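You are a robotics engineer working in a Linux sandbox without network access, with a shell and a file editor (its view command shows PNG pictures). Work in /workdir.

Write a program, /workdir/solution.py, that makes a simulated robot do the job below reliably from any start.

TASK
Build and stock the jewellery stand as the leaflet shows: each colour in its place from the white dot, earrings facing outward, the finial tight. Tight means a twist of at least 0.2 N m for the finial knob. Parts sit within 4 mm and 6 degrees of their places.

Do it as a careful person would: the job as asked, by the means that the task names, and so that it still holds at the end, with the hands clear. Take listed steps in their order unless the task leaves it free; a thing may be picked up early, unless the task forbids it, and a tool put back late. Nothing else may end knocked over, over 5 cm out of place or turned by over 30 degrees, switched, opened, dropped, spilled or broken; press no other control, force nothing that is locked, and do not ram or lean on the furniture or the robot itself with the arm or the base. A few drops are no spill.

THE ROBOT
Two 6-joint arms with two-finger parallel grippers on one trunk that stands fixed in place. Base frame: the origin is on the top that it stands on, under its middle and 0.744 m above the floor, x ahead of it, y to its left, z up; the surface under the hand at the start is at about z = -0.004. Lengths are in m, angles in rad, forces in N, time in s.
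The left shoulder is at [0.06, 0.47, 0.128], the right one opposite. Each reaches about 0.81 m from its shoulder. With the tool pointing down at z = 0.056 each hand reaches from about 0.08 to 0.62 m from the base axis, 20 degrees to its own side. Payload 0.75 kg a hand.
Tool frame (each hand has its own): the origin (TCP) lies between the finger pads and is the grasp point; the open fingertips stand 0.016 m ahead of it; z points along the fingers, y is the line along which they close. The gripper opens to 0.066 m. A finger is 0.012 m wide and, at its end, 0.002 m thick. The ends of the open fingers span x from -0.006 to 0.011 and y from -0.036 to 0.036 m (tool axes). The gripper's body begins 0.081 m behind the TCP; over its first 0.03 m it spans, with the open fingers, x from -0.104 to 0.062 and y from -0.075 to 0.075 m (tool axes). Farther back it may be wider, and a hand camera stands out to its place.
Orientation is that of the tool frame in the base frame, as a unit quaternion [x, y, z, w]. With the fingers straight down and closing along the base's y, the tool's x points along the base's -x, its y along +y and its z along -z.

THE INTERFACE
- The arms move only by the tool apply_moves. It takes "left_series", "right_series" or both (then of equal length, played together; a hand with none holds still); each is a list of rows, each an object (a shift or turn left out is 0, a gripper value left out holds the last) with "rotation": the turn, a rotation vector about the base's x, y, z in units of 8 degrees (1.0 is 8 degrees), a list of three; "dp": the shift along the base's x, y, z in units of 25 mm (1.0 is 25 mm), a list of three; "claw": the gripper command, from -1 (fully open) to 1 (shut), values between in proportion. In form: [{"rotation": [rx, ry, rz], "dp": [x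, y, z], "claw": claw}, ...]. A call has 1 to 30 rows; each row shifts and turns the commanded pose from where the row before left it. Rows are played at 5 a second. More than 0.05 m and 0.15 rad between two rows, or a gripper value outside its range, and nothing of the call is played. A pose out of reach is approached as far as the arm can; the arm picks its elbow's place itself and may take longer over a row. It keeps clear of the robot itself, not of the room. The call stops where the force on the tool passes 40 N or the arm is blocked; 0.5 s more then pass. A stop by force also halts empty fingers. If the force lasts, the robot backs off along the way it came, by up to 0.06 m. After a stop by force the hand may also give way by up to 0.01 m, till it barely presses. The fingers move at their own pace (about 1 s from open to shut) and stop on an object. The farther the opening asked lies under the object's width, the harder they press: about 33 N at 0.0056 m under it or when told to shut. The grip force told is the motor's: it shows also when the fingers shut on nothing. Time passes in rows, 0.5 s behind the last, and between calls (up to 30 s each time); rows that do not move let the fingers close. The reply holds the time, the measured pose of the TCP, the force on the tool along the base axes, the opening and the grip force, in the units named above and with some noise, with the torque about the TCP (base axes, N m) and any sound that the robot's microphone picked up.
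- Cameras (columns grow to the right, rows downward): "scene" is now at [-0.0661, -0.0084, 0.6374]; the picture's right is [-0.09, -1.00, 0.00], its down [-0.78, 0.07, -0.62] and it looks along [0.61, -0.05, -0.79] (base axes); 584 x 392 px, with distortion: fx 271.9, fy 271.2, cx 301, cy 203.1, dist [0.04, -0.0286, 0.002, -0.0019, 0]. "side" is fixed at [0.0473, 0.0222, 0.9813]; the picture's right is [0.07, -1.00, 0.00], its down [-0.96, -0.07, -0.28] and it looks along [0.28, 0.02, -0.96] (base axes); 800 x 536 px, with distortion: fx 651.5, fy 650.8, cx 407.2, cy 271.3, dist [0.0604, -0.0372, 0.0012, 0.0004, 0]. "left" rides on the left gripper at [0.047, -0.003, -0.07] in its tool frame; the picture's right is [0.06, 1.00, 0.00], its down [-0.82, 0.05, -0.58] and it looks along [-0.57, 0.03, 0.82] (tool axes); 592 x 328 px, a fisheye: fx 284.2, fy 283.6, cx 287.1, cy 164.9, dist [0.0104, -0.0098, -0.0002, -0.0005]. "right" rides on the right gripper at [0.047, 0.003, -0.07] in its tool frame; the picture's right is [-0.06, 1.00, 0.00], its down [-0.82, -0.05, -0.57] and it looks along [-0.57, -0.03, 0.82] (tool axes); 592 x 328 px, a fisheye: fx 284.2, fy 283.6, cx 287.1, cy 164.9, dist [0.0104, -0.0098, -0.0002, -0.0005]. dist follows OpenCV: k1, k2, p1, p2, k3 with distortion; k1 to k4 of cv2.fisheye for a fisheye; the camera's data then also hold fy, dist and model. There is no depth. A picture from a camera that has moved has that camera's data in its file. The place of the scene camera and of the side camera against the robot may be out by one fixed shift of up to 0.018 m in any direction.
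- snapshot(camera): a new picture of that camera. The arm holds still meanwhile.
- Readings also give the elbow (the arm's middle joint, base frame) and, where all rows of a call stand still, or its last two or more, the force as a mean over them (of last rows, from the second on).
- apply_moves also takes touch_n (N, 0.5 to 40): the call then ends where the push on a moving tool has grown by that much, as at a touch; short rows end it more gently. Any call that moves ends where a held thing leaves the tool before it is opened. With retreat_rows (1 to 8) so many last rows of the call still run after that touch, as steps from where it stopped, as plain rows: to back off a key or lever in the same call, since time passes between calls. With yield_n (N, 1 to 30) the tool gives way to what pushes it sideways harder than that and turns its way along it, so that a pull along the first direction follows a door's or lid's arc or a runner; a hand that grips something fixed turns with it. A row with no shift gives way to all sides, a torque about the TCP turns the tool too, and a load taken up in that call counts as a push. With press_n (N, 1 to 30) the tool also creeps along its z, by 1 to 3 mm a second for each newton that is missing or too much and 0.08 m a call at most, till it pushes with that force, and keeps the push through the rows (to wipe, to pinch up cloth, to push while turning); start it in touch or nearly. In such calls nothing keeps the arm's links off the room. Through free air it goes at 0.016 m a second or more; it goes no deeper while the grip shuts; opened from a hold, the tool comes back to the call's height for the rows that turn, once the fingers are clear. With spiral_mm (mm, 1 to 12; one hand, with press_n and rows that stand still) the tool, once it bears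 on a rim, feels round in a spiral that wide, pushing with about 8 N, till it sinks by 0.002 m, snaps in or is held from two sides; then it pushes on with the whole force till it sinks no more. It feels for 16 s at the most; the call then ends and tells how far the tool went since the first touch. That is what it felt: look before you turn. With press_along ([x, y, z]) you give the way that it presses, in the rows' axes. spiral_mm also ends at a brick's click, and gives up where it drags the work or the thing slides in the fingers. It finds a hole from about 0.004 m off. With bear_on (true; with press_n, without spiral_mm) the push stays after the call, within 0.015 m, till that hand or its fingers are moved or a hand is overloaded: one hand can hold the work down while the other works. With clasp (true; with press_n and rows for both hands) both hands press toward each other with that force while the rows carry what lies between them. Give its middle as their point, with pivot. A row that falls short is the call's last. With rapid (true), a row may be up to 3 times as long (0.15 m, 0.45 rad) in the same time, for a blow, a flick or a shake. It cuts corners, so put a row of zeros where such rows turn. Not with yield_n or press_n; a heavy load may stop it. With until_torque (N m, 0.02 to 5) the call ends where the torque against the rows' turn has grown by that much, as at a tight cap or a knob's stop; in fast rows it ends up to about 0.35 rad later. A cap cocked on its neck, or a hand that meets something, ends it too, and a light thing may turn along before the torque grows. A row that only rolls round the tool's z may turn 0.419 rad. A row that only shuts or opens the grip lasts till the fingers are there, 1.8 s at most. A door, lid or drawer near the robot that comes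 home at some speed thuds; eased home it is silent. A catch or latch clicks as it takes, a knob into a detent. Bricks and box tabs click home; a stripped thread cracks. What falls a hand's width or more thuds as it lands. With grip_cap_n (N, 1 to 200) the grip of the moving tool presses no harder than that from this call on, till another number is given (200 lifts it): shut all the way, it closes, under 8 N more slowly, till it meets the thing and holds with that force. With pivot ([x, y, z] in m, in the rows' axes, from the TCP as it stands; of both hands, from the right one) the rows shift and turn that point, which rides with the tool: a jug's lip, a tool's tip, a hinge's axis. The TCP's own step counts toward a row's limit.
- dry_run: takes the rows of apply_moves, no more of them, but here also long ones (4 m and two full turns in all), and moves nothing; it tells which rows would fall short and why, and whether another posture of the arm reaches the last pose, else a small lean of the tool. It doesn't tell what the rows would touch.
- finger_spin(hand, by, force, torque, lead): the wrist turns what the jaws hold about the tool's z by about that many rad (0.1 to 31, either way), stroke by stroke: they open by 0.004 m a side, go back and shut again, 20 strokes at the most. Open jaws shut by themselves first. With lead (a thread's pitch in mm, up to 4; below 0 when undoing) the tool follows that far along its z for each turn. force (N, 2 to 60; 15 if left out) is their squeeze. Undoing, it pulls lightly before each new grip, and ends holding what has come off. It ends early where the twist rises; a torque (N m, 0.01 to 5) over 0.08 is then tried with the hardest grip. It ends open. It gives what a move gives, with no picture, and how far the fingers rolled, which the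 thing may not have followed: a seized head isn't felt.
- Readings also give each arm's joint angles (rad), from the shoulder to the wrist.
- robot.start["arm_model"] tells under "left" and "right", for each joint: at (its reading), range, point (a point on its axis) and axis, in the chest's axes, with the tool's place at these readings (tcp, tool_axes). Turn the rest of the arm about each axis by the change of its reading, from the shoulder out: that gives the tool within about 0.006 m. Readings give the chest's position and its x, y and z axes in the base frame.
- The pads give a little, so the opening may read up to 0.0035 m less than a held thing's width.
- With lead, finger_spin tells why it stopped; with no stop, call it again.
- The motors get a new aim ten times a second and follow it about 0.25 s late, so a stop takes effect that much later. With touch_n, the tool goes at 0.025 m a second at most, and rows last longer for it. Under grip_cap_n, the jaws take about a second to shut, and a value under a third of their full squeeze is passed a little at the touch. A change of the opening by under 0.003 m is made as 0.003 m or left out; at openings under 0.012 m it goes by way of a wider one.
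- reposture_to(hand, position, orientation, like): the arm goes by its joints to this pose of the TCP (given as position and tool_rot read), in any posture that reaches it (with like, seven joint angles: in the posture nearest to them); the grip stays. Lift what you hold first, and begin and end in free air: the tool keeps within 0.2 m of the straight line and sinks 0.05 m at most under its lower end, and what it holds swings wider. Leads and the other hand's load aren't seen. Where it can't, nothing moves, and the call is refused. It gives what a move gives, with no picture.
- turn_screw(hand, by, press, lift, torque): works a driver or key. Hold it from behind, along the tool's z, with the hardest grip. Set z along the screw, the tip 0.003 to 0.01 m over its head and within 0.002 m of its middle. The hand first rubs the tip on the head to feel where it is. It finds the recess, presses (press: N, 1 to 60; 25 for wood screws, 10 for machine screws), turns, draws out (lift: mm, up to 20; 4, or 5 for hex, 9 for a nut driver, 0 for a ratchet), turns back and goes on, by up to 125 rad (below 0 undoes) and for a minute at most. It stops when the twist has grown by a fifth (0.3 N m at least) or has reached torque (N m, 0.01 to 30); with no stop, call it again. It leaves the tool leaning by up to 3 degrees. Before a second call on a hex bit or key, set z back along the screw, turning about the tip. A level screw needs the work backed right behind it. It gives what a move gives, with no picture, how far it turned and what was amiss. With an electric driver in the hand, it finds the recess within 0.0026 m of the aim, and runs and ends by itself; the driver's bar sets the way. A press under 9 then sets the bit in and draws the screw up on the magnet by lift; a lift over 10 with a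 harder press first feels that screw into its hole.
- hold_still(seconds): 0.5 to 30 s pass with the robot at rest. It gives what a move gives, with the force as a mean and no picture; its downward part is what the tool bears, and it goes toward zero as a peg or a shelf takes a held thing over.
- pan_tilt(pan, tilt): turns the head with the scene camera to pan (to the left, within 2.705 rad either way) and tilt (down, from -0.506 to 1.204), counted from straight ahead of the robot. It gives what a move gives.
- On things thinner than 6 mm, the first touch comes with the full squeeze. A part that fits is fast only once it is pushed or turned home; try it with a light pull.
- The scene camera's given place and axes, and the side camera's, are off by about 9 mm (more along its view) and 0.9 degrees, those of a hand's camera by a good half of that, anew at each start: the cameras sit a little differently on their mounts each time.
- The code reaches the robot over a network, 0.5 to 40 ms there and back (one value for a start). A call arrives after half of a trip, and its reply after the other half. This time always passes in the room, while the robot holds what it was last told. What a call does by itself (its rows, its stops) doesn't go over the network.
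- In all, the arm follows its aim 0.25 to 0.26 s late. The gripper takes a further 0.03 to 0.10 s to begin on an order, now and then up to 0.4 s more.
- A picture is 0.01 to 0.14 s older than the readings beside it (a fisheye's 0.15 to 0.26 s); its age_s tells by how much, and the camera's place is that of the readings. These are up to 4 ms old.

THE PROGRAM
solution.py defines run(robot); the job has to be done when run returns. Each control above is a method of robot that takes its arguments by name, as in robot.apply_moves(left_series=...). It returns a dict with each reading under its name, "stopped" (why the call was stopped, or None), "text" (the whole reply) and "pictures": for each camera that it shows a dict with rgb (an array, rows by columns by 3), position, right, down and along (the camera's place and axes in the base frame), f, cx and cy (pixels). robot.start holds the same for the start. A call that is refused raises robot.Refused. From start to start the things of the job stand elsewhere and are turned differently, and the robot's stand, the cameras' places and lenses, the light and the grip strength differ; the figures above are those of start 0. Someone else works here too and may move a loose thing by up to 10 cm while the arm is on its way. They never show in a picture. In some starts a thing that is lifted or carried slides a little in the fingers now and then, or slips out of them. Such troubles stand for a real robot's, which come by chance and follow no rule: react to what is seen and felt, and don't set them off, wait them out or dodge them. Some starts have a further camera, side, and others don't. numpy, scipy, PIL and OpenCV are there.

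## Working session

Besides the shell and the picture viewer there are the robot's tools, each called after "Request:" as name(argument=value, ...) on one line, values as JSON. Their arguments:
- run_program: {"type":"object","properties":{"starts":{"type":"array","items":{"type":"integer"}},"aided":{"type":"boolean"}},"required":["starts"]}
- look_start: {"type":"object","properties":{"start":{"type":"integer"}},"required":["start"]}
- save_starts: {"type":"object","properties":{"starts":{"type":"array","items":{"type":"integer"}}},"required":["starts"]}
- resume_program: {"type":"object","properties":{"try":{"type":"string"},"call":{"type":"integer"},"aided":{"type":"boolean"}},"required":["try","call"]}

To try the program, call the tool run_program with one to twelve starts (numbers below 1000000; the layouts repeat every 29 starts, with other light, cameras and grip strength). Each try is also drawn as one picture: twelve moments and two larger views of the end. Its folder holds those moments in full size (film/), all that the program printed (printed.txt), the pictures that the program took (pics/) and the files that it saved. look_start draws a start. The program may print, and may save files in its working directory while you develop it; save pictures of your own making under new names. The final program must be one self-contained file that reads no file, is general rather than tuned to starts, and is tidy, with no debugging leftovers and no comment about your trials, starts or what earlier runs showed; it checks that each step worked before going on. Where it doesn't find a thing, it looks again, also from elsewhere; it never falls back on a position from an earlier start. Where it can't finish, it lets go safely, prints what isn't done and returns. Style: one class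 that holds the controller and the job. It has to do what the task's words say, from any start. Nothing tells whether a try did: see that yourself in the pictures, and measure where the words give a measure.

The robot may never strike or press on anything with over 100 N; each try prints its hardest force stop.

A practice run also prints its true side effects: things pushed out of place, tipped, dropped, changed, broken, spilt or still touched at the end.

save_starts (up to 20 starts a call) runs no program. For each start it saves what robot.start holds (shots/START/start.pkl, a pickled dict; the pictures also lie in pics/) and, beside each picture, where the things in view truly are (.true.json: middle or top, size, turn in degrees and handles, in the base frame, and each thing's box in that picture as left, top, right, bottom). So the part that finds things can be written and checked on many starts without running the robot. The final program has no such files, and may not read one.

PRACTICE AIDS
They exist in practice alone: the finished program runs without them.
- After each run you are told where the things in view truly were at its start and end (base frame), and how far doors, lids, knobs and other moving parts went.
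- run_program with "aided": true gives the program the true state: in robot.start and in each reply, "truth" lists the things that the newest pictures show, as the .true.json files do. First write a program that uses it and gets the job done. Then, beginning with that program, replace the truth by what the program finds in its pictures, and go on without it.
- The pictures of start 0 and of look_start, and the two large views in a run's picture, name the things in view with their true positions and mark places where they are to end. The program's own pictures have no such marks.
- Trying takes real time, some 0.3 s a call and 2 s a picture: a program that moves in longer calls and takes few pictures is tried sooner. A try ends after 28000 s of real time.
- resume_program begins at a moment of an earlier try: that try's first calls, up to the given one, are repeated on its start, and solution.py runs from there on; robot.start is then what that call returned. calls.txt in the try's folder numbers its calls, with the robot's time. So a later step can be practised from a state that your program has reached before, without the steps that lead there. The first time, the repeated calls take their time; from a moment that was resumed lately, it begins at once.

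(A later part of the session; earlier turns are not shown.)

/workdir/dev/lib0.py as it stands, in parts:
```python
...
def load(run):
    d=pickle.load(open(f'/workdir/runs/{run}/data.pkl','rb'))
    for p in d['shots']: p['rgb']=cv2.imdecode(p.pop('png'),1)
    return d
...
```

```bash
cd /workdir && cat dev/src/1_geom.py dev/src/2_shapes.py
```

```text
"""Builds and stocks the jewellery stand.

The parts are found and measured by fitting the edges of their shapes to camera pictures.
One Kalman filter holds their poses together with the errors of the arms and cameras.
Each part is looked at before it is taken, in the fingers, and again once it is let go.
"""
from types import SimpleNamespace as Record

import cv2
import numpy as np
from scipy.spatial.transform import Rotation

MM, DEG = 1e-3, np.pi / 180
UP = np.array([0.0, 0.0, 1.0])


# Poses are 4 x 4 matrices; these helpers take single ones or stacks of them.

def norm(v):
    return np.sqrt(np.einsum("...i,...i", v, v))


def unit(v):
    return v / (norm(v)[..., None] + 1e-12)


def frame(p=(0, 0, 0), R=np.eye(3)):
    p = np.asarray(p, float)
    M = np.zeros(np.broadcast_shapes(p.shape[:-1], R.shape[:-2]) + (4, 4))
    M[..., :3, :3], M[..., :3, 3], M[..., 3, 3] = R, p, 1
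    return M


def turn(axis, angle):
    i, j = (axis + 1) % 3, (axis + 2) % 3
    M = np.zeros(np.shape(angle) + (4, 4)) + np.eye(4)
    M[..., i, i] = M[..., j, j] = np.cos(angle)
    M[..., j, i], M[..., i, j] = np.sin(angle), -np.sin(angle)
    return M


def motion(x):
    """The pose for a shift and a rotation vector, given as six numbers."""
    x = np.array(x, float)
    R = Rotation.from_rotvec(x[..., 3:].reshape(-1, 3)).as_matrix()
    return frame(x[..., :3], R.reshape(x.shape[:-1] + (3, 3)))


def twist(M):
    """The shift and rotation vector of a pose."""
    w = Rotation.from_matrix(M[..., :3, :3].reshape(-1, 3, 3)).as_rotvec()
    return np.concatenate([M[..., :3, 3], w.reshape(M.shape[:-2] + (3,))], -1)


def inverse(M):
    R = np.swapaxes(M[..., :3, :3], -1, -2)
    return frame(-(R @ M[..., :3, 3:])[..., 0], R)


def carry(M, points):
    """Points (n x 3) moved by a pose, or by each pose of a stack."""
    return points @ np.swapaxes(M[..., :3, :3], -1, -2) + M[..., None, :3, 3]


def heading(v):
    return np.arctan2(v[..., 1], v[..., 0])


def lean(M):
    return np.arccos(np.clip(M[..., 2, 2], -1, 1))


# The arm: waist, shoulder, elbow, forearm roll, wrist pitch and wrist roll.

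JOINTS = [0, 1, 3, 4, 5, 6]
UPPER_ARM, CRANK, FOREARM, HAND = 0.30594, 0.1974, 0.3, 0.1998
LOWER = np.array([-2.6, -1.3, 0.38, -2.7, 0.2, -2.95])
UPPER = np.array([2.6, 1.17, 2.95, 2.7, 2.12, 2.95])
WIDEST = 0.066
PARKED = np.array([-0.1, -0.55, 1.7, 0, 1.8, 0])

# Balls (x, y, z, radius in mm) that cover a shut finger and the rest of the hand.
FINGER_BALLS = np.array([[1, 1.2, 13.5, 2], [7.5, 1.2, 13.5, 2], [-1, 3, 6, 3], [8, 3, 6, 3], [-3, 5.5, -3, 5],
                         [8, 6, -3, 5], [-6, 9, -15, 7], [9, 9, -15, 7], [-10, 13, -30, 10], [9, 13, -30, 10],
                         [-16, 16, -50, 14], [13, 16, -50, 14], [-18, 16, -70, 15], [10, 16, -70, 15]]) * MM
HAND_BALLS = np.array([[0, -55, -103, 27], [0, -20, -103, 27], [0, 20, -103, 27], [0, 55, -103, 27],
                       [50, 0, -79, 14], [40, 0, -100, 15], [-80, 0, -103, 30], [-45, 0, -125, 22],
                       [0, 0, -140, 40], [0, 0, -195, 55]]) * MM


def links(shoulder, q):
    """The frames of the six links for joint angles q; the last one is the tool's."""
    q = np.moveaxis(np.asarray(q, float), -1, 0)
    waist = shoulder @ turn(2, q[0])
    upper = waist @ turn(1, q[1] + CRANK)
    fore = upper @ frame(UP * UPPER_ARM) @ turn(1, q[2] - CRANK)
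    wrist = fore @ frame(UP * FOREARM) @ turn(2, q[3])
    hand = wrist @ turn(1, q[4])
    return [waist, upper, fore, wrist, hand, hand @ frame(UP * HAND) @ turn(2, q[5])]


def joints(M):
    """Joint angles for tool poses in the shoulder's axes, elbow up. A pose out of reach gives angles out of range."""
    wrist = M[..., :3, 3] - HAND * M[..., :3, 2]
    d, waist = norm(wrist), heading(wrist)
    slope = np.arccos(wrist[..., 2] / d)
    spare = UPPER_ARM ** 2 - FOREARM ** 2
    upper = slope - np.arccos(np.clip((d * d + spare) / (2 * UPPER_ARM * d), -1, 1)) - CRANK
    fore = slope + np.arccos(np.clip((d * d - spare) / (2 * FOREARM * d), -1, 1))
    R = turn(1, -fore) @ turn(2, -waist) @ M
    roll = np.arctan2(R[..., 2, 1], -R[..., 2, 0])
    return np.stack([waist, upper, fore - upper, heading(R[..., :3, 2]), lean(R), roll], -1)


def slack(q):
    """How far the joints are from the nearest limit."""
    return np.minimum(q - LOWER, UPPER - q).min(-1)




def approaches(tilts):
    """Tool orientations: fingers down, turned in steps of 15 degrees, and tilted about the closing line."""
    return turn(2, np.arange(24) * 15 * DEG)[:, None] @ turn(1, np.pi + tilts * DEG)
# Shapes, in mm at nominal size, standing on z = 0. A solid is a box (1, half x, half y, z0, z1) or a
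# frustum (0, r0, r1, z0, z1). An edge sample is (point, tangent, polarity, length); polarity 1 marks
# the rim of a darker patch and -1 that of a lighter one.

def line(a, b, step, polarity=0):
    a, b = np.array(a, float), np.array(b, float)
    n = int(np.ceil(norm(b - a) / step))
    t = (np.arange(n)[:, None] + 0.75) / (n + 0.5)
    return np.c_[a + (b - a) * t, np.tile(np.r_[unit(b - a), polarity, norm(b - a) / n], (n, 1))]


def circle(r, z, step, polarity=0):
    n = max(10, int(2 * np.pi * r / step))
    a, one = (np.arange(n) + 0.5) * 2 * np.pi / n, np.ones(n)
    return np.c_[r * np.cos(a), r * np.sin(a), z * one, -np.sin(a), np.cos(a), 0 * one,
                 polarity * one, 2 * np.pi * r / n * one]


def oblong(x, y, z, step, polarity=0):
    corners = [(-x, -y, z), (x, -y, z), (x, y, z), (-x, y, z)]
    return np.vstack([line(corners[k - 1], corners[k], step, polarity) for k in range(4)])


def around(edges, radius, angles):
    """Copies of edges, set out at a radius in several directions."""
    places = turn(2, np.array(angles) * DEG) @ frame((radius, 0, 0))
    return np.vstack([np.c_[carry(M, edges[:, :3]), edges[:, 3:6] @ M[:3, :3].T, edges[:, 6:]] for M in places])


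def shape(step, turned=(), boxes=(), marks=()):
    solids, edges, flanks = [(1, *box) for box in boxes], list(marks), [np.zeros((0, 8))]
    for x, y, z0, z1 in boxes:
        edges += [oblong(x, y, z, step) for z in (z0, z1)]
        edges += [line((a, b, z0), (a, b, z1), step) for a in (-x, x) for b in (-y, y)]
    for profile in turned:
        slopes = np.r_[0, heading(np.diff(profile, axis=0)), np.pi]
        edges += [circle(r, z, step) for (r, z), bend in zip(profile, np.diff(slopes)) if bend > 0.5]
        for (r0, z0), (r1, z1) in zip(profile, profile[1:]):
            if z1 > z0:
                solids.append((0, r0, r1, z0, z1))
                flanks.append(line((r0, 0, z0), (r1, 0, z1), step))
    solids, metres = np.array(solids) * [1, MM, MM, MM, MM], [MM, MM, MM, 1, 1, 1, 1, MM]
    reach = np.where(solids[:, 0], norm(solids[:, 1:3]), solids[:, 1:3].max(1))
    return Record(solids=solids, edges=np.vstack(edges) * metres, flanks=np.vstack(flanks) * metres,
                  height=solids[:, 4].max(), radius=reach.max())


SHAPES = {
    "base": shape(6, [[(98.6, 1.8), (98.8, 25.5)]],
                  marks=[around(oblong(2, 20.9, 24.5, 4, 1), 71.9, range(0, 360, 60)),
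                         oblong(9.35, 9.35, 24.5, 3.3, 1), around(circle(6.65, 26.5, 3, -1), 88.9, [270])]),
    "post": shape(3, [[(16, 18), (16, 21.5), (11, 30.5), (11, 91), (16, 99.5), (16, 103)], [(3, 191), (3, 200)]],
                  [(9, 9, 0, 18), (6.1, 6.1, 103, 191)]),
    "tier": shape(4, [[(58.5, 1.8), (58.5, 12.1), (13, 12.1), (13, 62)]],
                  marks=[oblong(6.3, 6.3, 62, 2.7, 1), around(circle(4.2, 12.1, 3, 1), 43.9, range(45, 360, 90))]),
    "cone": shape(2, [[(3.8, 0), (3.8, 10), (12.45, 10), (12.45, 16), (7.6, 16), (7.6, 25), (5.6, 46.5), (3.1, 50)]]),
    "ring": shape(2, [[(11.55, 0), (11.55, 10)]], marks=[circle(8.9, 10, 2)]),
    "sign": shape(3, boxes=[(46, 11, 0, 26)], marks=[oblong(6.3, 6.3, 26, 2.3, 1)]),
    "card": shape(2, boxes=[(20, 1.5, 0, 60)]),
    "finial": shape(2, [[(9.8, 0), (9.8, 9.6), (8.5, 12), (13.4, 14.7), (13.4, 23.6), (4, 31.2)]]),
    "rack": shape(5, boxes=[(105, 42.3, 0, 19)]),
    "block": shape(5, boxes=[(82, 50, 0, 23.6)]),
    "leaflet": shape(10, boxes=[(198.5, 1, 0, 288)]),
    "pole": shape(50, [[(60, 0), (60, 70), (45, 70), (45, 600)]]),
    "pedestal": shape(50, [[(70, 0), (70, 160)]], [(105, 105, 0, 50)]),
}


def outline(form, eye):
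    """The edge samples of a shape, with the flanks of its round solids as seen from eye."""
    r, _, z, dr, _, dz, polarity, length = np.tile(form.flanks, (2, 1)).T
    graze = (r + dr / dz * (eye[2] - z)) / (norm(eye[:2]) + 1e-9)
    a = heading(eye) + np.repeat([-1, 1], len(form.flanks)) * np.arccos(np.clip(graze, -1, 1))
    c, s = np.cos(a), np.sin(a)
    return np.vstack([form.edges, np.c_[r * c, r * s, z, dr * c, dr * s, dz, polarity, length * (abs(graze) < 0.97)]])


def blocked(solids, p, d, skin=0.1 * MM):
    """Which of the segments from p to p + d pass through one of the solids."""
    is_box, a, b, z0, z1 = solids.T[..., None]
    d = np.where(abs(d) < 1e-9, 1e-9, d)

    def between(k, low, high, t0, t1):
        u, v = (low + skin - p[:, k]) / d[:, k], (high - skin - p[:, k]) / d[:, k]
        return np.maximum(t0, np.minimum(u, v)), np.minimum(t1, np.maximum(u, v))

    t0, t1 = between(2, z0, z1, 0, 1)
    enter, leave = between(1, -b, b, *between(0, -a, a, t0, t1))
    speed, taper = norm(d[:, :2]), (b - a) / (z1 - z0)
    nearest = -(p[:, :2] * d[:, :2]).sum(1) / speed ** 2
    miss, growth = norm(p[:, :2] + d[:, :2] * nearest[:, None]), taper * d[:, 2]
    t = np.clip(nearest + growth * miss / speed / np.sqrt(np.maximum(speed ** 2 - growth ** 2, 1e-18)), t0, t1)
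    inside = np.hypot(miss, speed * (t - nearest)) < a + taper * (p[:, 2] - z0) + growth * t - skin
    return np.where(is_box, enter < leave, (t0 < t1) & inside).any(0)


def distance(solids, points):
    """The distance of each point from the nearest of the solids."""
    x, y, z = np.moveaxis(points, -1, 0)
    r, best = np.hypot(x, y), np.inf
    for is_box, a, b, z0, z1 in solids:
        level = np.clip(z, z0, z1)
        if is_box:
            aside = np.hypot(np.maximum(abs(x) - a, 0), np.maximum(abs(y) - b, 0))
        else:
            aside = np.maximum(r - a - (b - a) * (level - z0) / (z1 - z0), 0)
        best = np.minimum(best, aside ** 2 + (z - level) ** 2)
    return np.sqrt(best)
```

```bash
cd /workdir && cat dev/src/3_vision.py dev/src/4_est.py dev/src/5_move.py
```

```text
# Pictures. A view is a picture with its lens, its gradients and the mask of what it shows freely.

FINGER_EDGE = np.array([[-11.9, 2.85, -15], [-1.2, -0.1, 14.6], [9.2, -0.1, 14.6], [16.5, 19.3, -25]])
FINGER_HULL = np.vstack([FINGER_EDGE, [[-30, 6, -66], [-30, 26, -66], [25, 5, -43], [25, 26, -43], [26, 26, -68]]]) * MM


def project(view, X):
    """Pixels of points given in the camera's axes."""
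    k = view.dist
    if view.fisheye:
        r = norm(X[..., :2]) + 1e-12
        t = np.arctan2(r, X[..., 2])
        s = np.minimum(t * t, 1.6)
        flat = X[..., :2] * (t * (1 + s * (k[0] + s * (k[1] + s * (k[2] + s * k[3])))) / r)[..., None]
    else:
        a, b = np.moveaxis(np.clip(X[..., :2] / np.maximum(X[..., 2:], 1e-6), -5, 5), -1, 0)
        s = np.minimum(a * a + b * b, 2.2)
        gain = 1 + s * (k[0] + s * (k[1] + s * k[4])) + 2 * k[2] * b + 2 * k[3] * a
        flat = np.stack([a * gain + k[3] * s, b * gain + k[2] * s], -1)
    return flat * view.focal + view.centre


def sample(image, pixels):
    flat = np.asarray(pixels, np.float32).reshape(-1, 2)
    padded = np.vstack([flat, np.zeros((1024 - len(flat) % 1024, 2), np.float32)])
    values = cv2.remap(image, padded.reshape(-1, 1024, 2), None, cv2.INTER_LINEAR)
    return values.reshape((-1,) + image.shape[2:])[:len(flat)].reshape(pixels.shape[:-1] + image.shape[2:])


def camera_pose(picture):
    u, _, v = np.linalg.svd(np.stack([picture["right"], picture["down"], picture["along"]], 1))
    return frame(picture["position"], u @ v)


def make_view(picture):
    colour = cv2.GaussianBlur(np.asarray(picture["rgb"], np.float32), (0, 0), 0.6)
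    free = np.zeros(colour.shape[:2], np.uint8)
    free[2:-2, 2:-2] = 255
    view = Record(fisheye=picture.get("model") == "fisheye", dist=picture.get("dist", [0] * 5),
                  focal=np.array([picture["f"], picture.get("fy", picture["f"])]),
                  centre=np.array([picture["cx"], picture["cy"]]), colour=colour, free=free,
                  du=cv2.Scharr(colour, -1, 1, 0) / 32, dv=cv2.Scharr(colour, -1, 0, 1) / 32)
    if view.fisheye:
        rows, columns = np.indices(free.shape)
        free[np.hypot(columns - view.centre[0], rows - view.centre[1]) > view.focal[0]] = 0
    return view


def hide(view, corners, margin):
    """Masks a convex body, given by its corners in the camera's axes."""
    t = np.linspace(0, 1, 6)[:, None, None, None]
    hull = cv2.convexHull(project(view, corners * t + corners[:, None] * (1 - t)).reshape(-1, 2).astype(np.int32))
    cv2.fillConvexPoly(view.free, hull, 0)
    cv2.polylines(view.free, [hull], True, 0, 2 * margin)


def grain(view):
    """Edge directions as vectors of twice the angle, of about unit length where there is an edge."""
    uu, vv, uv = (np.einsum("ijk,ijk->ij", a, b) for a, b in ((view.du,) * 2, (view.dv,) * 2, (view.du, view.dv)))
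    return np.dstack([uu - vv, 2 * uv]) * ((view.free > 0) / (uu + vv + 30))[..., None]


def trace(view, M, edges):
    """Pixels, normals and pixel lengths of edge samples for poses M in the camera's axes."""
    pixels = project(view, carry(M, edges[:, :3]))
    run = (project(view, carry(M, edges[:, :3] + 1e-5 * edges[:, 3:6])) - pixels) / 1e-5
    return pixels, unit(run)[..., ::-1] * [-1, 1], norm(run) * edges[:, 7]


def visible(form, M, screens=()):
    """The edges to be seen of a shape at M. Screens are (solids, pose) that may stand in the way.

    Creases count for less than marks and the outline do."""
    eye = inverse(M)[:3, 3]
    edges = outline(form, eye)
    p = edges[:, :3] + abs(edges[:, 6:7]) * UP * 1.2 * MM
    edges[blocked(form.solids, p, unit(p - eye) * 5 * MM) & (edges[:, 6] == 0), 7] *= 0.3
    edges[blocked(form.solids, p, eye - p), 7] = 0
    for solids, pose in screens:
        A = inverse(pose) @ M
        edges[blocked(solids, carry(A, p), (eye - p) @ A[:3, :3].T), 7] = 0
    return edges


def nearest_edges(view, pixels, normals, polarity, reach):
    """For each sample, the offset along its normal of the likeliest edge, and that edge's strength."""
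    offsets = np.arange(-reach - 1, reach + 1.01, 0.5)
    probes = pixels[:, None] + normals[:, None] * offsets[:, None]
    slope = sample(view.du, probes) * normals[:, None, :1] + sample(view.dv, probes) * normals[:, None, 1:]
    size = norm(slope) * (slope.sum(2) * polarity[:, None] >= 0)
    inner = size[:, 2:-2]
    merit = np.sqrt(inner) * (inner >= size[:, 1:-3]) * (inner > size[:, 3:-1])
    merit *= np.exp(-0.5 * (offsets[2:-2] / reach) ** 2)
    row, k = np.arange(len(size)), merit.argmax(1) + 2
    a, b, c = size[row, k - 2], size[row, k], size[row, k + 2]
    offset = offsets[k] + np.clip(0.5 * (a - c) / np.minimum(a - 2 * b + c, -1e-6), -0.5, 0.5)
    found = (merit.max(1) > 0) & (sample(view.free, probes[row, k]) == 255)
    return offset, found * b * b / (b * b + 25)


def rough_fit(view, edges, M, root, rng):
    """Searches the likely poses M @ motion(root @ u) for the one whose edges lie best; gives u."""
    edges = edges[::1 + len(edges) // 110]
    pixels, normals, length = trace(view, M, edges)
    flow = (project(view, carry(M @ motion(root.T * 1e-3), edges[:, :3])) - pixels) / 1e-3
    across = (flow * normals).sum(2)
    power, axes = np.linalg.eigh(across * length @ across.T / length.sum())
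    spread = np.sqrt(np.maximum(power, 1e-9))
    wanted = np.c_[normals[:, 0] ** 2 - normals[:, 1] ** 2, 2 * normals.prod(1)] * (length / length.sum())[:, None]
    best = np.zeros((1, 6))
    for width, blur in ((np.inf, 2.5), (4, 1.5), (1.5, 0.8)):
        if spread.max() > blur:
            sigma = np.minimum(1.3, width / spread) * (spread > 0.5 * blur)
            count = int(np.clip(np.prod(1 + 3 * sigma * spread / blur), 600, 7000))
            tries = np.resize(best, (count, 6)) + rng.normal(size=(count, 6)) * sigma @ axes.T
            seen = sample(cv2.GaussianBlur(view.grain, (0, 0), blur), pixels + np.tensordot(tries, flow, 1))
            best = tries[np.argsort(0.003 * (tries ** 2).sum(1) - np.tensordot(seen, wanted))[:int(2 * blur ** 2)]]
    return best[0]


def fit(view, form, M, spread, screens, rng):
    """Fits a shape, expected at M with covariance spread, to a view.

    Gives the twist from M, its information, and the share of the expected edges that are there."""
    def shown(pose):
        edges = visible(form, pose, screens)
        return edges[(edges[:, 7] > 0) & (sample(view.free, project(view, carry(pose, edges[:, :3]))) == 255)]

    edges, root = shown(M), np.linalg.cholesky(spread)
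    if len(edges) < 10:
        return Record(share=0, length=0, surprise=0)
    u = rough_fit(view, edges, M, root, rng)
    for k, reach in enumerate((3, 2, 2, 1.5, 1.5)):
        poses = M @ motion((u + np.eye(7, 6, -1) * 1e-3) @ root.T)
        edges = shown(poses[0]) if k in (0, 2) else edges
        if len(edges) < 10:
            return Record(share=0, length=0, surprise=0)
        pixels, normals, length = trace(view, poses[0], edges)
        offset, strength = nearest_edges(view, pixels, normals, edges[:, 6], reach)
        A = ((project(view, carry(poses[1:], edges[:, :3])) - pixels) * normals).sum(2) / 1e-3
        trust, step = strength * length * 4 / np.sqrt(length.sum() + 50), np.zeros(6)
        for width in (1, 0.6, 0.45):
            weight = trust / (1 + ((offset - step @ A) / (width * reach)) ** 2) ** 2
            information = A * weight @ A.T
            step = np.linalg.solve(information + np.eye(6), A @ (weight * offset) - u)
        u = u + step
    there = strength * np.exp(-(offset - step @ A) ** 2)
    whiten = np.linalg.inv(root)
    return Record(twist=root @ u, information=whiten.T @ information @ whiten, surprise=norm(u),
                  share=there @ length / length.sum(), length=length.sum())
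class Unfinished(Exception):
    """A step could not be done."""


class StandBuilder:
    """The controller and the job."""

    def __init__(self, robot):
        self.robot, self.reading = robot, robot.start
        self.rng = np.random.default_rng(0)
        self.state, self.covariance = np.zeros(0), np.zeros((0, 0))
        self.size = self.new_states([0.04])
        self.table = Record(parent=None, index=self.new_states([0.008]))
        self.head = Record(parent=None, index=self.new_states([0.01] * 6 + [1 * DEG] * 3))
        self.arms = [self.new_arm(name) for name in ("left", "right")]
        self.things, self.unseen = [], 0
        self.new_thing("pole", frame(), [0] * 6)
        for arm in self.arms:
            self.new_thing("pedestal", frame(arm.shoulder[:3, 3] * [1, 1, 0]), [0] * 6)

    # What is known: the filter and what the cameras tell it.

    def new_states(self, sigma):
        index = len(self.state) + np.arange(len(sigma))
        self.state = np.pad(self.state, (0, len(sigma)))
        self.covariance = np.pad(self.covariance, (0, len(sigma)))
        self.covariance[index, index] = np.square(sigma)
        return index

    def new_arm(self, name):
        """An arm; its states are the joints' offsets, its own mount and its camera's mount."""
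        model = self.reading["arm_model"][name]
        mirror = np.sign(model["axis"][0][2])
        sigma = np.r_[[1 * DEG] * 3, [2.2 * DEG] * 3, [4 * MM] * 3, [0.5 * DEG] * 3, [4 * MM] * 3, [0.5 * DEG] * 3]
        arm = Record(name=name, parent=None, index=self.new_states(sigma), held=None, lag=np.zeros(6),
                     signs=np.array([mirror, 1, 1, mirror, 1, mirror]), q=None, mount=None,
                     shoulder=frame(np.add(model["point"][1], self.reading["chest position"])))
        self.read(arm)
        arm.command, arm.gap = arm.q.copy(), arm.opening
        return arm

    def read(self, arm):
        """Takes over the newest readings; the tool's position refines the coarser joint angles."""
        q = np.array(self.reading[arm.name + "_joint angles"])[JOINTS] * arm.signs
        tips = links(arm.shoulder, q + np.eye(7, 6, -1) * 1e-4)[-1][:, :3, 3]
        J = (tips[1:] - tips[0]) / 1e-4
        q += J @ np.linalg.solve(J.T @ J + 0.01 * np.eye(3), self.reading[arm.name + "_position"] - tips[0])
        if arm.q is not None:
            self.covariance[arm.index[:6], arm.index[:6]] += 0.001 ** 2 * abs(q - arm.q)
        arm.q, arm.opening = q, self.reading[arm.name + "_opening"]
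        arm.force = np.array(self.reading.get(arm.name + "_mean force", self.reading[arm.name + "_wrist_force"]))

    @property
    def scale(self):
        return 1 + self.state[self.size[0]]

    def links(self, arm, q, state=None):
        """Where an arm's links truly are at the joint readings q."""
        x = (self.state if state is None else state)[..., arm.index]
        return links(arm.shoulder @ motion(x[..., 6:12]), q + x[..., :6])

    def joints(self, arm, pose):
        """The joint readings at which the tool truly has a pose."""
        x = self.state[arm.index]
        return joints(inverse(arm.shoulder @ motion(x[6:12])) @ pose) - x[:6]

    def pose(self, thing, state=None):
        """Where a thing, the table or an arm's tool truly is."""
        x = (self.state if state is None else state)[..., thing.index]
        if thing is self.table:
            return frame(x * UP)
        if thing.parent is None:
            return self.links(thing, thing.q, state)[-1]
        return self.pose(thing.parent, state) @ thing.pivot @ motion(x) @ thing.offset

    def eye(self, view, state=None):
        """Where the camera of a view truly was."""
        x = (self.state if state is None else state)[..., view.owner.index]
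        if view.owner is self.head:
            return frame(x[..., :3]) @ view.mount @ motion(x[..., 3:])
        return self.links(view.owner, view.q, state)[-1] @ view.mount @ motion(x[..., 12:18])

    def attach(self, thing, parent, pose, sigma, pivot=None):
        """From now on the thing rides on parent; it is at pose, give or take sigma (mm, degrees) about pivot."""
        pivot = frame(pose[:3, 3]) if pivot is None else pivot
        thing.parent, thing.pivot, thing.offset = parent, inverse(self.pose(parent)) @ pivot, inverse(pivot) @ pose
        self.state[thing.index] = self.covariance[thing.index] = self.covariance[:, thing.index] = 0
        self.doubt(thing, sigma)

    def doubt(self, thing, sigma):
        self.covariance[thing.index, thing.index] += (np.array(sigma) * np.repeat([MM, DEG], 3)) ** 2

    def new_thing(self, kind, pose, sigma, colour=None):
        thing = Record(kind=kind, colour=colour, form=SHAPES[kind], index=self.new_states([0] * 6))
        self.attach(thing, self.table, pose, sigma)
        self.things.append(thing)
        return thing

    def snap(self, arm=None):
        """A new view from an arm's camera, or else from the head's."""
        name = arm.name if arm else "scene"
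        picture = self.robot.snapshot(camera=name)["pictures"][name]
        view = make_view(picture)
        view.owner, view.mount = arm or self.head, camera_pose(picture)
        if arm:
            view.q, view.mount = arm.q, inverse(links(arm.shoulder, arm.q)[-1]) @ view.mount
            if arm.mount is None and not self.measure_fingers(view):
                return view
            arm.mount = view.mount @ motion(self.state[arm.index[12:18]])
            for side in (-1, 1):
                hide(view, carry(inverse(arm.mount), (FINGER_HULL + [0, arm.opening / 2, 0]) * [1, side, 1]), 4)
        view.grain = grain(view)
        return view

    def measure_fingers(self, view):
        """The fingers in a hand camera's picture tell how the camera sits on its mount."""
        arm, edges = view.owner, []
        for side in (-1, 1):
            corners = (FINGER_EDGE + [0, arm.opening / 2 / MM, 0]) * [1, side, 1]
            edges += [line(a, b, 1.5, -side) for a, b in zip(corners, corners[1:])]
        form = shape(9, boxes=[(1, 1, -200, -199)], marks=edges)
        fingers = Record(kind="fingers", form=form, index=self.new_states([0] * 6))
        self.attach(fingers, arm, self.pose(arm), [0.25] * 6)
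        view.grain = grain(view)
        return self.measure(view, fingers, 0.55).good

    def measure(self, view, thing, least=0.45):
        """Fits a thing to a view and, if enough of its edges are there, lets the filter learn from it."""
        index, link = [self.size, view.owner.index], thing
        while link:
            index, link = index + [link.index], link.parent
        index = np.unique(np.concatenate(index))
        states = np.tile(self.state, (len(index) + 1, 1))
        states[1 + np.arange(len(index)), index] += 1e-5
        M = inverse(self.eye(view, states)) @ self.pose(thing, states)
        if thing.kind != "fingers":
            M[:, :3, 3] /= 1 + states[:, self.size]
        J = twist(inverse(M[0]) @ M[1:]) / 1e-5
        cross = self.covariance[:, index] @ J
        spread = J.T @ cross[index] + np.diag(np.repeat([0.1 * MM, 0.1 * DEG], 3) ** 2)
        found = fit(view, thing.form, M[0], spread, self.screens(view, thing), self.rng)
        found.good = found.share > least and found.surprise < 5
        if found.good:
            self.state += cross @ np.linalg.solve(spread, found.twist)
            gain = np.linalg.solve(np.eye(6) + found.information @ spread, found.information)
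            self.covariance -= cross @ (gain + gain.T) @ cross.T / 2
        return found

    def screens(self, view, thing):
        """The things that may hide this one, in the camera's axes at nominal size."""
        M = inverse(self.eye(view)) @ np.array([self.pose(t) for t in [thing] + self.things])
        M[:, :3, 3] /= self.scale
        sizes = np.array([(t.form.radius, t.form.height / 2) for t in [thing] + self.things])
        middles = M[:, :3, 3] + M[:, :3, 2] * sizes[:, 1:]
        widths = np.arcsin(np.minimum(norm(sizes) / norm(middles), 1))
        near = unit(middles[1:]) @ unit(middles[0]) > np.cos(widths[1:] + widths[0])
        return [(t.form.solids, A) for t, A, n in zip(self.things, M[1:], near) if n and t is not thing]
    # Moving the arms.

    def balls(self, arm, q, gap):
        """Centres and radii of balls that cover an arm, and what it holds, at joint readings q."""
        _, upper, fore, _, _, tool = self.links(arm, q)
        finger = FINGER_BALLS + [0, gap / 2, 0, 0]
        hand = np.vstack([finger, finger * [1, -1, 1, 1], HAND_BALLS])
        if arm.held:
            edges = arm.held.form.edges
            points = carry(self.grip(arm), edges[::1 + len(edges) // 30, :3] * self.scale)
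            hand = np.vstack([hand, np.c_[points, np.zeros(len(points))]])
        along = np.outer([0.05, 0.11, 0.17, 0.23, 0.29], UP)
        centres = [carry(tool, hand[:, :3]), carry(fore, along), carry(upper, along[2:])]
        return np.concatenate(centres, -2), np.r_[hand[:, 3], [0.06] * 8]

    def room(self, arm, q, gap=None, ignore=(), enough=0.04):
        """The free distance round an arm for each row of joint readings, up to enough."""
        centres, radii = self.balls(arm, q, arm.gap if gap is None else gap)
        free = np.minimum(centres[..., 2] - radii - self.pose(self.table)[2, 3] - self.unseen, enough)
        for thing in self.things:
            if thing is not arm.held and all(thing is not t for t in ignore):
                M, form = self.pose(thing), thing.form
                near = norm(centres - M[:3, 3] - M[:3, 2] * form.height / 2) - radii < \
                    np.hypot(form.radius, form.height / 2) + enough
                near[..., -3:] &= thing.kind != "pedestal"
                points = carry(inverse(M), centres[near]) / self.scale
                gaps = distance(form.solids, points) * self.scale - np.broadcast_to(radii, near.shape)[near]
                free[near] = np.minimum(free[near], gaps)
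        other = self.other(arm)
        for centre, radius in list(zip(*self.balls(other, other.q, other.gap)))[::-3]:
            free = np.minimum(free, norm(centres - centre) - radii - radius - 0.03)
        return free.min(-1)

    def other(self, arm):
        return self.arms[arm is self.arms[0]]

    def grip(self, arm):
        """The pose of the held thing in the tool's axes."""
        return inverse(self.pose(arm)) @ self.pose(arm.held)

    def play(self, arm, path, gap=None, **options):
        """Commands a list of joint angles, a row each. Tells whether the call ran to its end."""
        poses = links(arm.shoulder, np.vstack([arm.command, *path]))[-1]
        shifts, turns = np.diff(poses[:, :3, 3], axis=0), twist(poses[1:] @ inverse(poses[:-1]))[:, 3:]
        rows = []
        for shift, rotation in zip(shifts, turns):
            n = int(max(norm(shift) / 0.049, norm(rotation) / 0.148)) + 1
            rows += [{"dp": list(shift / n / 0.025), "rotation": list(rotation / n / (8 * DEG))} for _ in range(n)]
        if gap is not None:
            arm.gap, rows[0]["claw"] = gap, float(np.clip(1 - 2 * gap / WIDEST, -1, 1))
        for first in range(0, len(rows), 30):
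            self.reading = self.robot.apply_moves(**{arm.name + "_series": rows[first:first + 30]}, **options)
            if self.reading["stopped"]:
                break
        for each in self.arms:
            self.read(each)
        arm.command = arm.q - arm.lag if self.reading["stopped"] else np.array(path[-1])
        return not self.reading["stopped"]

    def spaced(self, arm, corners, step=0.04):
        """Joint angles along straight runs between corners, about step apart at the tool."""
        path = []
        for a, b in zip(corners, corners[1:]):
            poses = links(arm.shoulder, np.linspace(a, b, 7))[-1]
            moves = 6 * twist(inverse(poses[:-1]) @ poses[1:])
            count = max(norm(moves[:, :3]).max(), 0.29 * norm(moves[:, 3:]).max(), 0.2 * abs(b - a).max()) / step
            path += list(np.linspace(a, b, int(count) + 2)[1:])

    def travel(self, arm, goal, gap=None):
        """Goes through free air to the joint readings goal."""
        widest = max(arm.gap, gap or 0)
        ends = np.array([arm.q, goal])
        tips, rooms = self.links(arm, ends)[-1][:, :3, 3], self.room(arm, ends, widest)
        for attempt in range(200):
            detour = ends + self.rng.normal(size=(2, 6)) * 0.3 * (attempt > 6)
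            detour[:, 1] -= 0.1 * (attempt % 7)
            corners = [ends[0], *np.clip(detour, LOWER, UPPER)[:2 * attempt], goal]
            path = self.spaced(arm, corners, 0.025)
            away = norm(self.links(arm, path)[-1][:, None, :3, 3] - tips)
            if (self.room(arm, path, widest) > np.minimum(0.035, (rooms - 0.004 + 0.15 * away).min(1))).all():
                break
        else:
            raise Unfinished("no free way for the " + arm.name + " arm")
        if not self.play(arm, np.vstack([self.spaced(arm, corners), goal, goal]) - arm.lag, gap):
            raise Unfinished("the " + arm.name + " arm was stopped on its way")
        arm.lag += 0.6 * (arm.q - goal)

    def park(self, arm):
        if abs(arm.q - PARKED * arm.signs).max() > 0.15:
            self.travel(arm, PARKED * arm.signs)

    def viewpoints(self, arm, point, distances, tilts=range(-50, 51, 10)):
        """Joint readings, clear of everything, from which a hand's camera sees a point beyond the fingers."""
        sight = arm.mount[:3, 3] + np.outer(distances, [-np.sin(0.33), 0, np.cos(0.33)])
        poses = frame(point) @ approaches(np.array(tilts))[:, :, None] @ frame(-sight)
        q = self.joints(arm, poses.reshape(-1, 4, 4))
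        q = q[slack(q) > 0.05]
        return q[self.room(arm, q, WIDEST) > 0.036]
```

```bash
cd /workdir && cat dev/util.py dev/rec.py dev/collect.py dev/truth.py
```

```text
import pickle,core
from core import *
from lib0 import mont,plot,load
np.set_printoptions(precision=2,suppress=True,linewidth=200)
def tpose(t):
    return frame([t['centre'][0],t['centre'][1],t['foot_top_z'][0]])@turn(2,t['yaw']*DEG)
def kind(t): return t['name'].split()[-1]
def rel(b,v,t):
    M=inverse(b.eye(v))@b.pose(t); M[:3,3]/=b.scale; return M
def draw(v,items,size=400,crop=True,pad=14):
    U=[];N=[]
    for M,E in items:
        p,n,_=trace(v,M,E[E[:,7]>0]); ok=sample(v.free,p)==255; U.append(p[ok]); N.append(n[ok])
    A=np.vstack(U); H,W=v.free.shape; a=np.array([0,0]); c=np.array([W,H])
    if crop and len(A): a=np.maximum(A.min(0)-pad,0).astype(int); c=np.minimum(A.max(0)+pad,c).astype(int)
    s=size/max(c-a); im=v.rgb if hasattr(v,'rgb') else v.colour.astype(np.uint8)
    im=im.copy(); im[cv2.morphologyEx(v.free,cv2.MORPH_GRADIENT,np.ones((2,2)))>0]=(255,0,255)
    im=cv2.resize(im[a[1]:c[1],a[0]:c[0]],None,fx=s,fy=s,interpolation=cv2.INTER_CUBIC)
    for P,Nn,col in zip(U,N,[(0,255,255),(0,255,0),(80,80,255),(255,255,255)]*9):
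        for u,k in zip((P-a+.5)*s-.5,Nn):
            t=np.array([k[1],-k[0]])*min(1.5,.5*s); cv2.line(im,tuple(((u-t)*16).astype(int)),tuple(((u+t)*16).astype(int)),col,1,cv2.LINE_AA,4)
    return np.ascontiguousarray(im[::-1,::-1] if v.fisheye else im)
class Replay:
    def __init__(s,d): s.start=d['start']
    def snapshot(s,camera): return dict(pictures={camera:s.p})
def replay_view(b,p):
    b.robot.p=p; b.reading=p['read']; arm=[a for a in b.arms if a.name==p['cam']]
    for a in b.arms: b.read(a)
    v=b.snap(*arm); v.rgb=p['rgb']; return v
LINK_MASS = np.array([0, 0.79, 0.32, 0.41, 0.115, 0.6])
LINK_CENTRE = np.array([[0, 0, 0], [0, 0, 208], [0, 0, 105], [0, 0, -48], [0, 0, 45], [-22, 0, -100]]) * MM
GIVE = np.array([0, 0.04, 0.15, 0.5, 0.35, 0]) * DEG
def weight_torque(shoulder, q):
    F = np.array(links(shoulder, q))
    centres = carry(F, LINK_CENTRE[:, None])[:, 0]
    return np.array([F[j, :3, AXES[j]] @ np.cross(LINK_MASS[j:] @ (centres[j:] - F[j, :3, 3]), -9.81 * UP)
                     for j in range(6)])
AXES=[2,1,1,2,1,2]
from util import *
class Rec:
    """records readings and pictures"""
    def __init__(s,r): s.r=r; s.start=r.start; s.Refused=r.Refused; s.last=s.slim(r.start); s.shots=[]; s.log=[]; s.tag=''; s.truth=r.start.get('truth')
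    def slim(s,d): return {k:v for k,v in d.items() if k not in('pictures','text','truth')}
    def snapshot(s,camera):
        r=s.r.snapshot(camera=camera); p=dict(r['pictures'][camera],cam=camera,tag=s.tag,read=s.last,truth=r.get('truth')); s.truth=r.get('truth')
        p['png']=cv2.imencode('.png',p.pop('rgb'))[1]; s.shots.append(p); return r
    def __getattr__(s,n):
        def f(**k):
            r=getattr(s.r,n)(**k); s.last=s.slim(r); return r
        return f
    def save(s): pickle.dump(dict(start=s.slim(s.start),shots=s.shots,log=s.log),open('data.pkl','wb'))
import os; os.environ['OPENBLAS_NUM_THREADS']='1'
import sys; sys.path.insert(0,'/workdir/dev')
from rec import *
from truth import things
class B(StandBuilder):
    def play(s,arm,path,*a,**k):
        r=super().play(arm,path,*a,**k); s.robot.log.append((arm.name,np.array(path),arm.q,s.robot.last)); return r
def run(robot):
    R=Rec(robot); b=B(R); n=int(os.getcwd().split('start')[-1])
    try:
        for a in b.arms:
            up=a.q-[0,.25,0,0,0,0]; g=PARKED*a.signs; b.play(a,[*b.spaced(a,[a.q,up,g]),g,g])
        for pan,tilt in((0,1.0),(-.5,1.1),(.4,1.1)):
            b.reading=R.pan_tilt(pan=pan,tilt=tilt); b.snap()
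        for t in things(n):
            if kind(t) in('base','post'): th=b.new_thing(kind(t),tpose(t),[8,8,.05,.02,.02,2]); setattr(b,kind(t),th)
        for y in(0,.15,.3): b.new_thing('leaflet',frame([.5,y,0])@turn(2,-np.pi/2)@turn(0,-.5),[0]*6)
        b.unseen=.09
        for a in b.arms:
            R.tag='fingers'; b.snap(a); assert a.mount is not None
            R.tag='cal'; Q=b.viewpoints(a,b.pose(b.base)[:3,3]+UP*.02,[.24,.3,.36]); Q=Q[abs(Q[:,5])<2.3]; W=np.array([2,1.5,1.5,1,1,.6])
            S=[Q[np.argmin(norm((Q-np.median(Q,0))*W))]]
            for k in range(7): S.append(Q[np.argmax(norm((Q[:,None]-S)*W).min(1))])
            for k in range(8):
                q=S.pop(0 if k==0 else int(np.argmin([norm((q-a.q)*W) for q in S]))); b.travel(a,q); f=b.measure(b.snap(a),b.base); print('%.2f'%f.share,end=' ')
            R.tag='survey'
            for x,y in ([(.15,.1),(.45,.1),(.45,.33),(.22,.33)] if a.name=='left' else [(.12,-.15),(.3,-.1),(.52,-.05),(.55,-.25),(.5,-.42),(.33,-.3),(.18,-.3)]):
                Q=b.viewpoints(a,[x,y,.02],[.27,.33])
                if len(Q):
                    M=b.links(a,Q)[-1]; b.travel(a,Q[np.argmin(norm((Q-a.q)*W)+lean(M@turn(1,np.pi))+6*M[:,2,3])]); b.snap(a)
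            b.park(a)
    finally: R.save()
import json,glob
def things(s):
    out={}
    for f in glob.glob(f'/workdir/shots/{s}/pics/*.true.json'):
        for t in json.load(open(f))['things']:
            k=(t['name'],tuple(t.get('centre',t.get('top',[]))))
            out[k]={a:b for a,b in t.items() if a!='box'}
    return sorted(out.values(),key=lambda t:t['name'])
```

View /workdir/runs/012_start23/film.png

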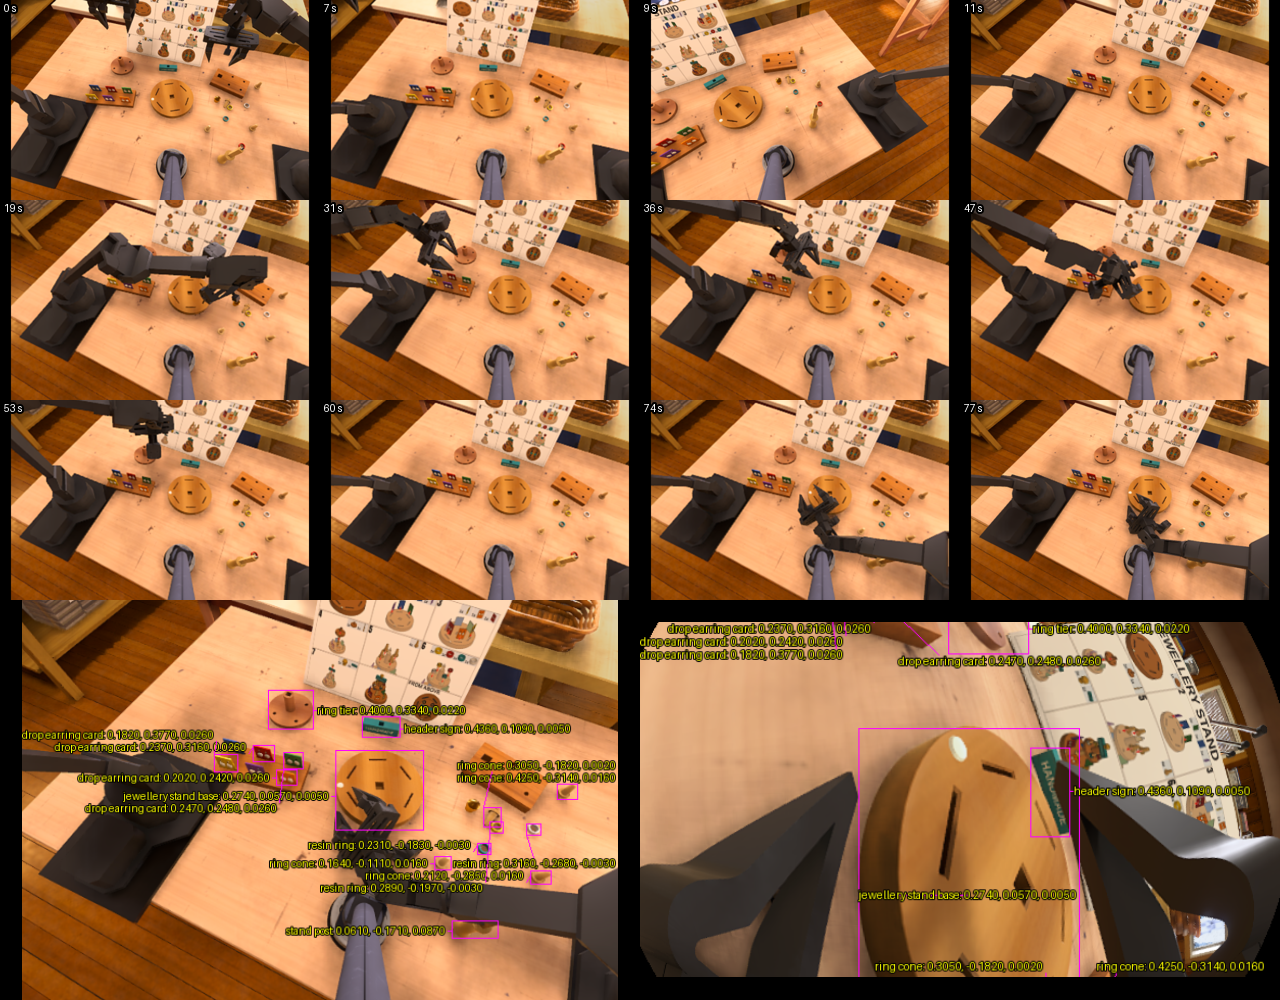

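```bash
cd /workdir && ls runs/012_start23 runs/012_start23/film; tail -n 8 runs/012_start23/calls.txt | cut -c1-400; tail -5 runs/012_start23/printed.txt; cd dev; cat > /tmp/a.py <<'E'
import sys; sys.path.insert(0,'/workdir/dev')
from util import *
d=pickle.load(open('/workdir/runs/012_start23/data.pkl','rb'))
n,path,q,r=d['log'][-1]
print(n); print(path); print(q); print({k:v for k,v in r.items() if k!='arm_model'})
print(d['start'].keys())
E
python /tmp/a.py
```

```text
runs/012_start23:
calls.txt
data.pkl
film
film.png
pics
printed.txt
solution.py

runs/012_start23/film:
00_0s.png
01_7s.png
02_9s.png
03_11s.png
04_19s.png
05_31s.png
06_36s.png
07_47s.png
08_53s.png
09_60s.png
10_74s.png
11_77s.png
44 70.5 s apply_moves
45 70.5 s snapshot
46 73.7 s apply_moves
47 73.7 s snapshot
48 75.3 s apply_moves
49 76.0 s apply_moves
50 76.0 s snapshot
51 77.2 s apply_moves
    q=S.pop(0 if k==0 else int(np.argmin([norm((q-a.q)*W) for q in S]))); b.travel(a,q); f=b.measure(b.snap(a),b.base); print('%.2f'%f.share,end=' ')
                                                                          ~~~~~~~~^^^^^
  File "/workdir/dev/core.py", line 632, in travel
    raise Unfinished("the " + arm.name + " arm was stopped on its way")
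core.Unfinished: the right arm was stopped on its way
right
[[ 0.59 -0.66  2.73  1.08  0.39  1.88]
 [ 0.56 -0.7   2.75  1.18  0.39  1.9 ]
 [ 0.52 -0.73  2.76  1.27  0.39  1.91]
 [ 0.49 -0.77  2.78  1.37  0.38  1.93]
 [ 0.45 -0.8   2.8   1.47  0.38  1.95]
 [ 0.42 -0.84  2.81  1.56  0.38  1.96]
 [ 0.38 -0.87  2.83  1.66  0.38  1.98]
 [ 0.35 -0.9   2.84  1.76  0.38  1.99]
 [ 0.31 -0.94  2.86  1.85  0.37  2.01]
 [ 0.28 -0.97  2.88  1.95  0.37  2.03]
 [ 0.24 -1.01  2.89  2.05  0.37  2.04]
 [ 0.21 -1.04  2.91  2.14  0.37  2.06]
 [ 0.18 -1.08  2.92  2.24  0.36  2.07]
 [ 0.14 -1.11  2.94  2.34  0.36  2.09]
 [ 0.11 -1.15  2.96  2.43  0.36  2.11]
 [ 0.07 -1.18  2.97  2.53  0.36  2.12]
 [ 0.04 -1.21  2.99  2.63  0.36  2.14]
 [ 0.   -1.25  3.    2.72  0.35  2.15]
 [-0.03 -1.28  3.02  2.82  0.35  2.17]
 [-0.07 -1.32  3.04  2.92  0.35  2.19]
 [-0.1  -1.35  3.05  3.01  0.35  2.2 ]
 [-0.14 -1.39  3.07  3.11  0.34  2.22]
 [-0.17 -1.42  3.08  3.21  0.34  2.23]
 [-0.2  -1.46  3.1   3.3   0.34  2.25]
 [-0.24 -1.49  3.12  3.4   0.34  2.26]
 [-0.27 -1.52  3.13  3.5   0.34  2.28]
 [-0.27 -1.52  3.13  3.5   0.34  2.28]
 [-0.27 -1.52  3.13  3.5   0.34  2.28]]
[ 1.58  0.69  1.7  -1.87  0.92 -1.74]
{'stopped': 'stopped in row 4 (right hand): the force on the tool passed its limit at 46 N (the readings are from after the stop); the commanded pose is now the measured one', 'time': 77.2, 'left_position': [0.2666, 0.4968, 0.341], 'left_tool_rot': [-0.055, 0.993, 0.008, 0.102], 'left_wrist_force': [-1.5, 0.7, -1.4], 'left_moment': [0.0, -0.09, -0.04], 'left_opening': 0.0659, 'left_gripper_force': 0.0, 'left_joint angles': [-0.126, -0.552, 0.0, 1.705, -0.003, 1.785, -0.016], 'left_elbow': [-0.0449, 0.457, 0.415], 'right_position': [0.2077, 0.0891, 0.0433], 'right_tool_rot': [0.544, 0.592, 0.587, 0.098],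 'right_wrist_force': [0.2, -1.4, -0.7], 'right_moment': [-0.03, 0.14, 0.14], 'right_opening': 0.0659, 'right_gripper_force': 0.0, 'right_joint angles': [1.578, 0.691, 0.0, 1.702, -1.866, 0.915, -1.744], 'right_elbow': [0.0582, -0.233, 0.3212], "right joints allow a turn about the tool's z of": [4.712, -1.222], 'chest position': [0.0001, -0.0002, 0.128], 'chest axes': [[1.0, 0.0, 0.0], [0.0, 1.0, 0.0], [0.0, 0.0, 1.0]], 'head pan, tilt': [0.4, 1.098], 'stops so far': '1, the hardest at 46 N', 'stopped in row 4 (right hand)': 'the force on the tool passed its limit at 46 N (the readings are from after the stop); the commanded pose is now the measured one'}
dict_keys(['stopped', 'time', 'left_position', 'left_tool_rot', 'left_wrist_force', 'left_moment', 'left_opening', 'left_gripper_force', 'left_joint angles', 'left_elbow', 'right_position', 'right_tool_rot', 'right_wrist_force', 'right_moment', 'right_opening', 'right_gripper_force', 'right_joint angles', 'right_elbow', 'chest position', 'chest axes', 'head pan, tilt', 'arm_model'])
```

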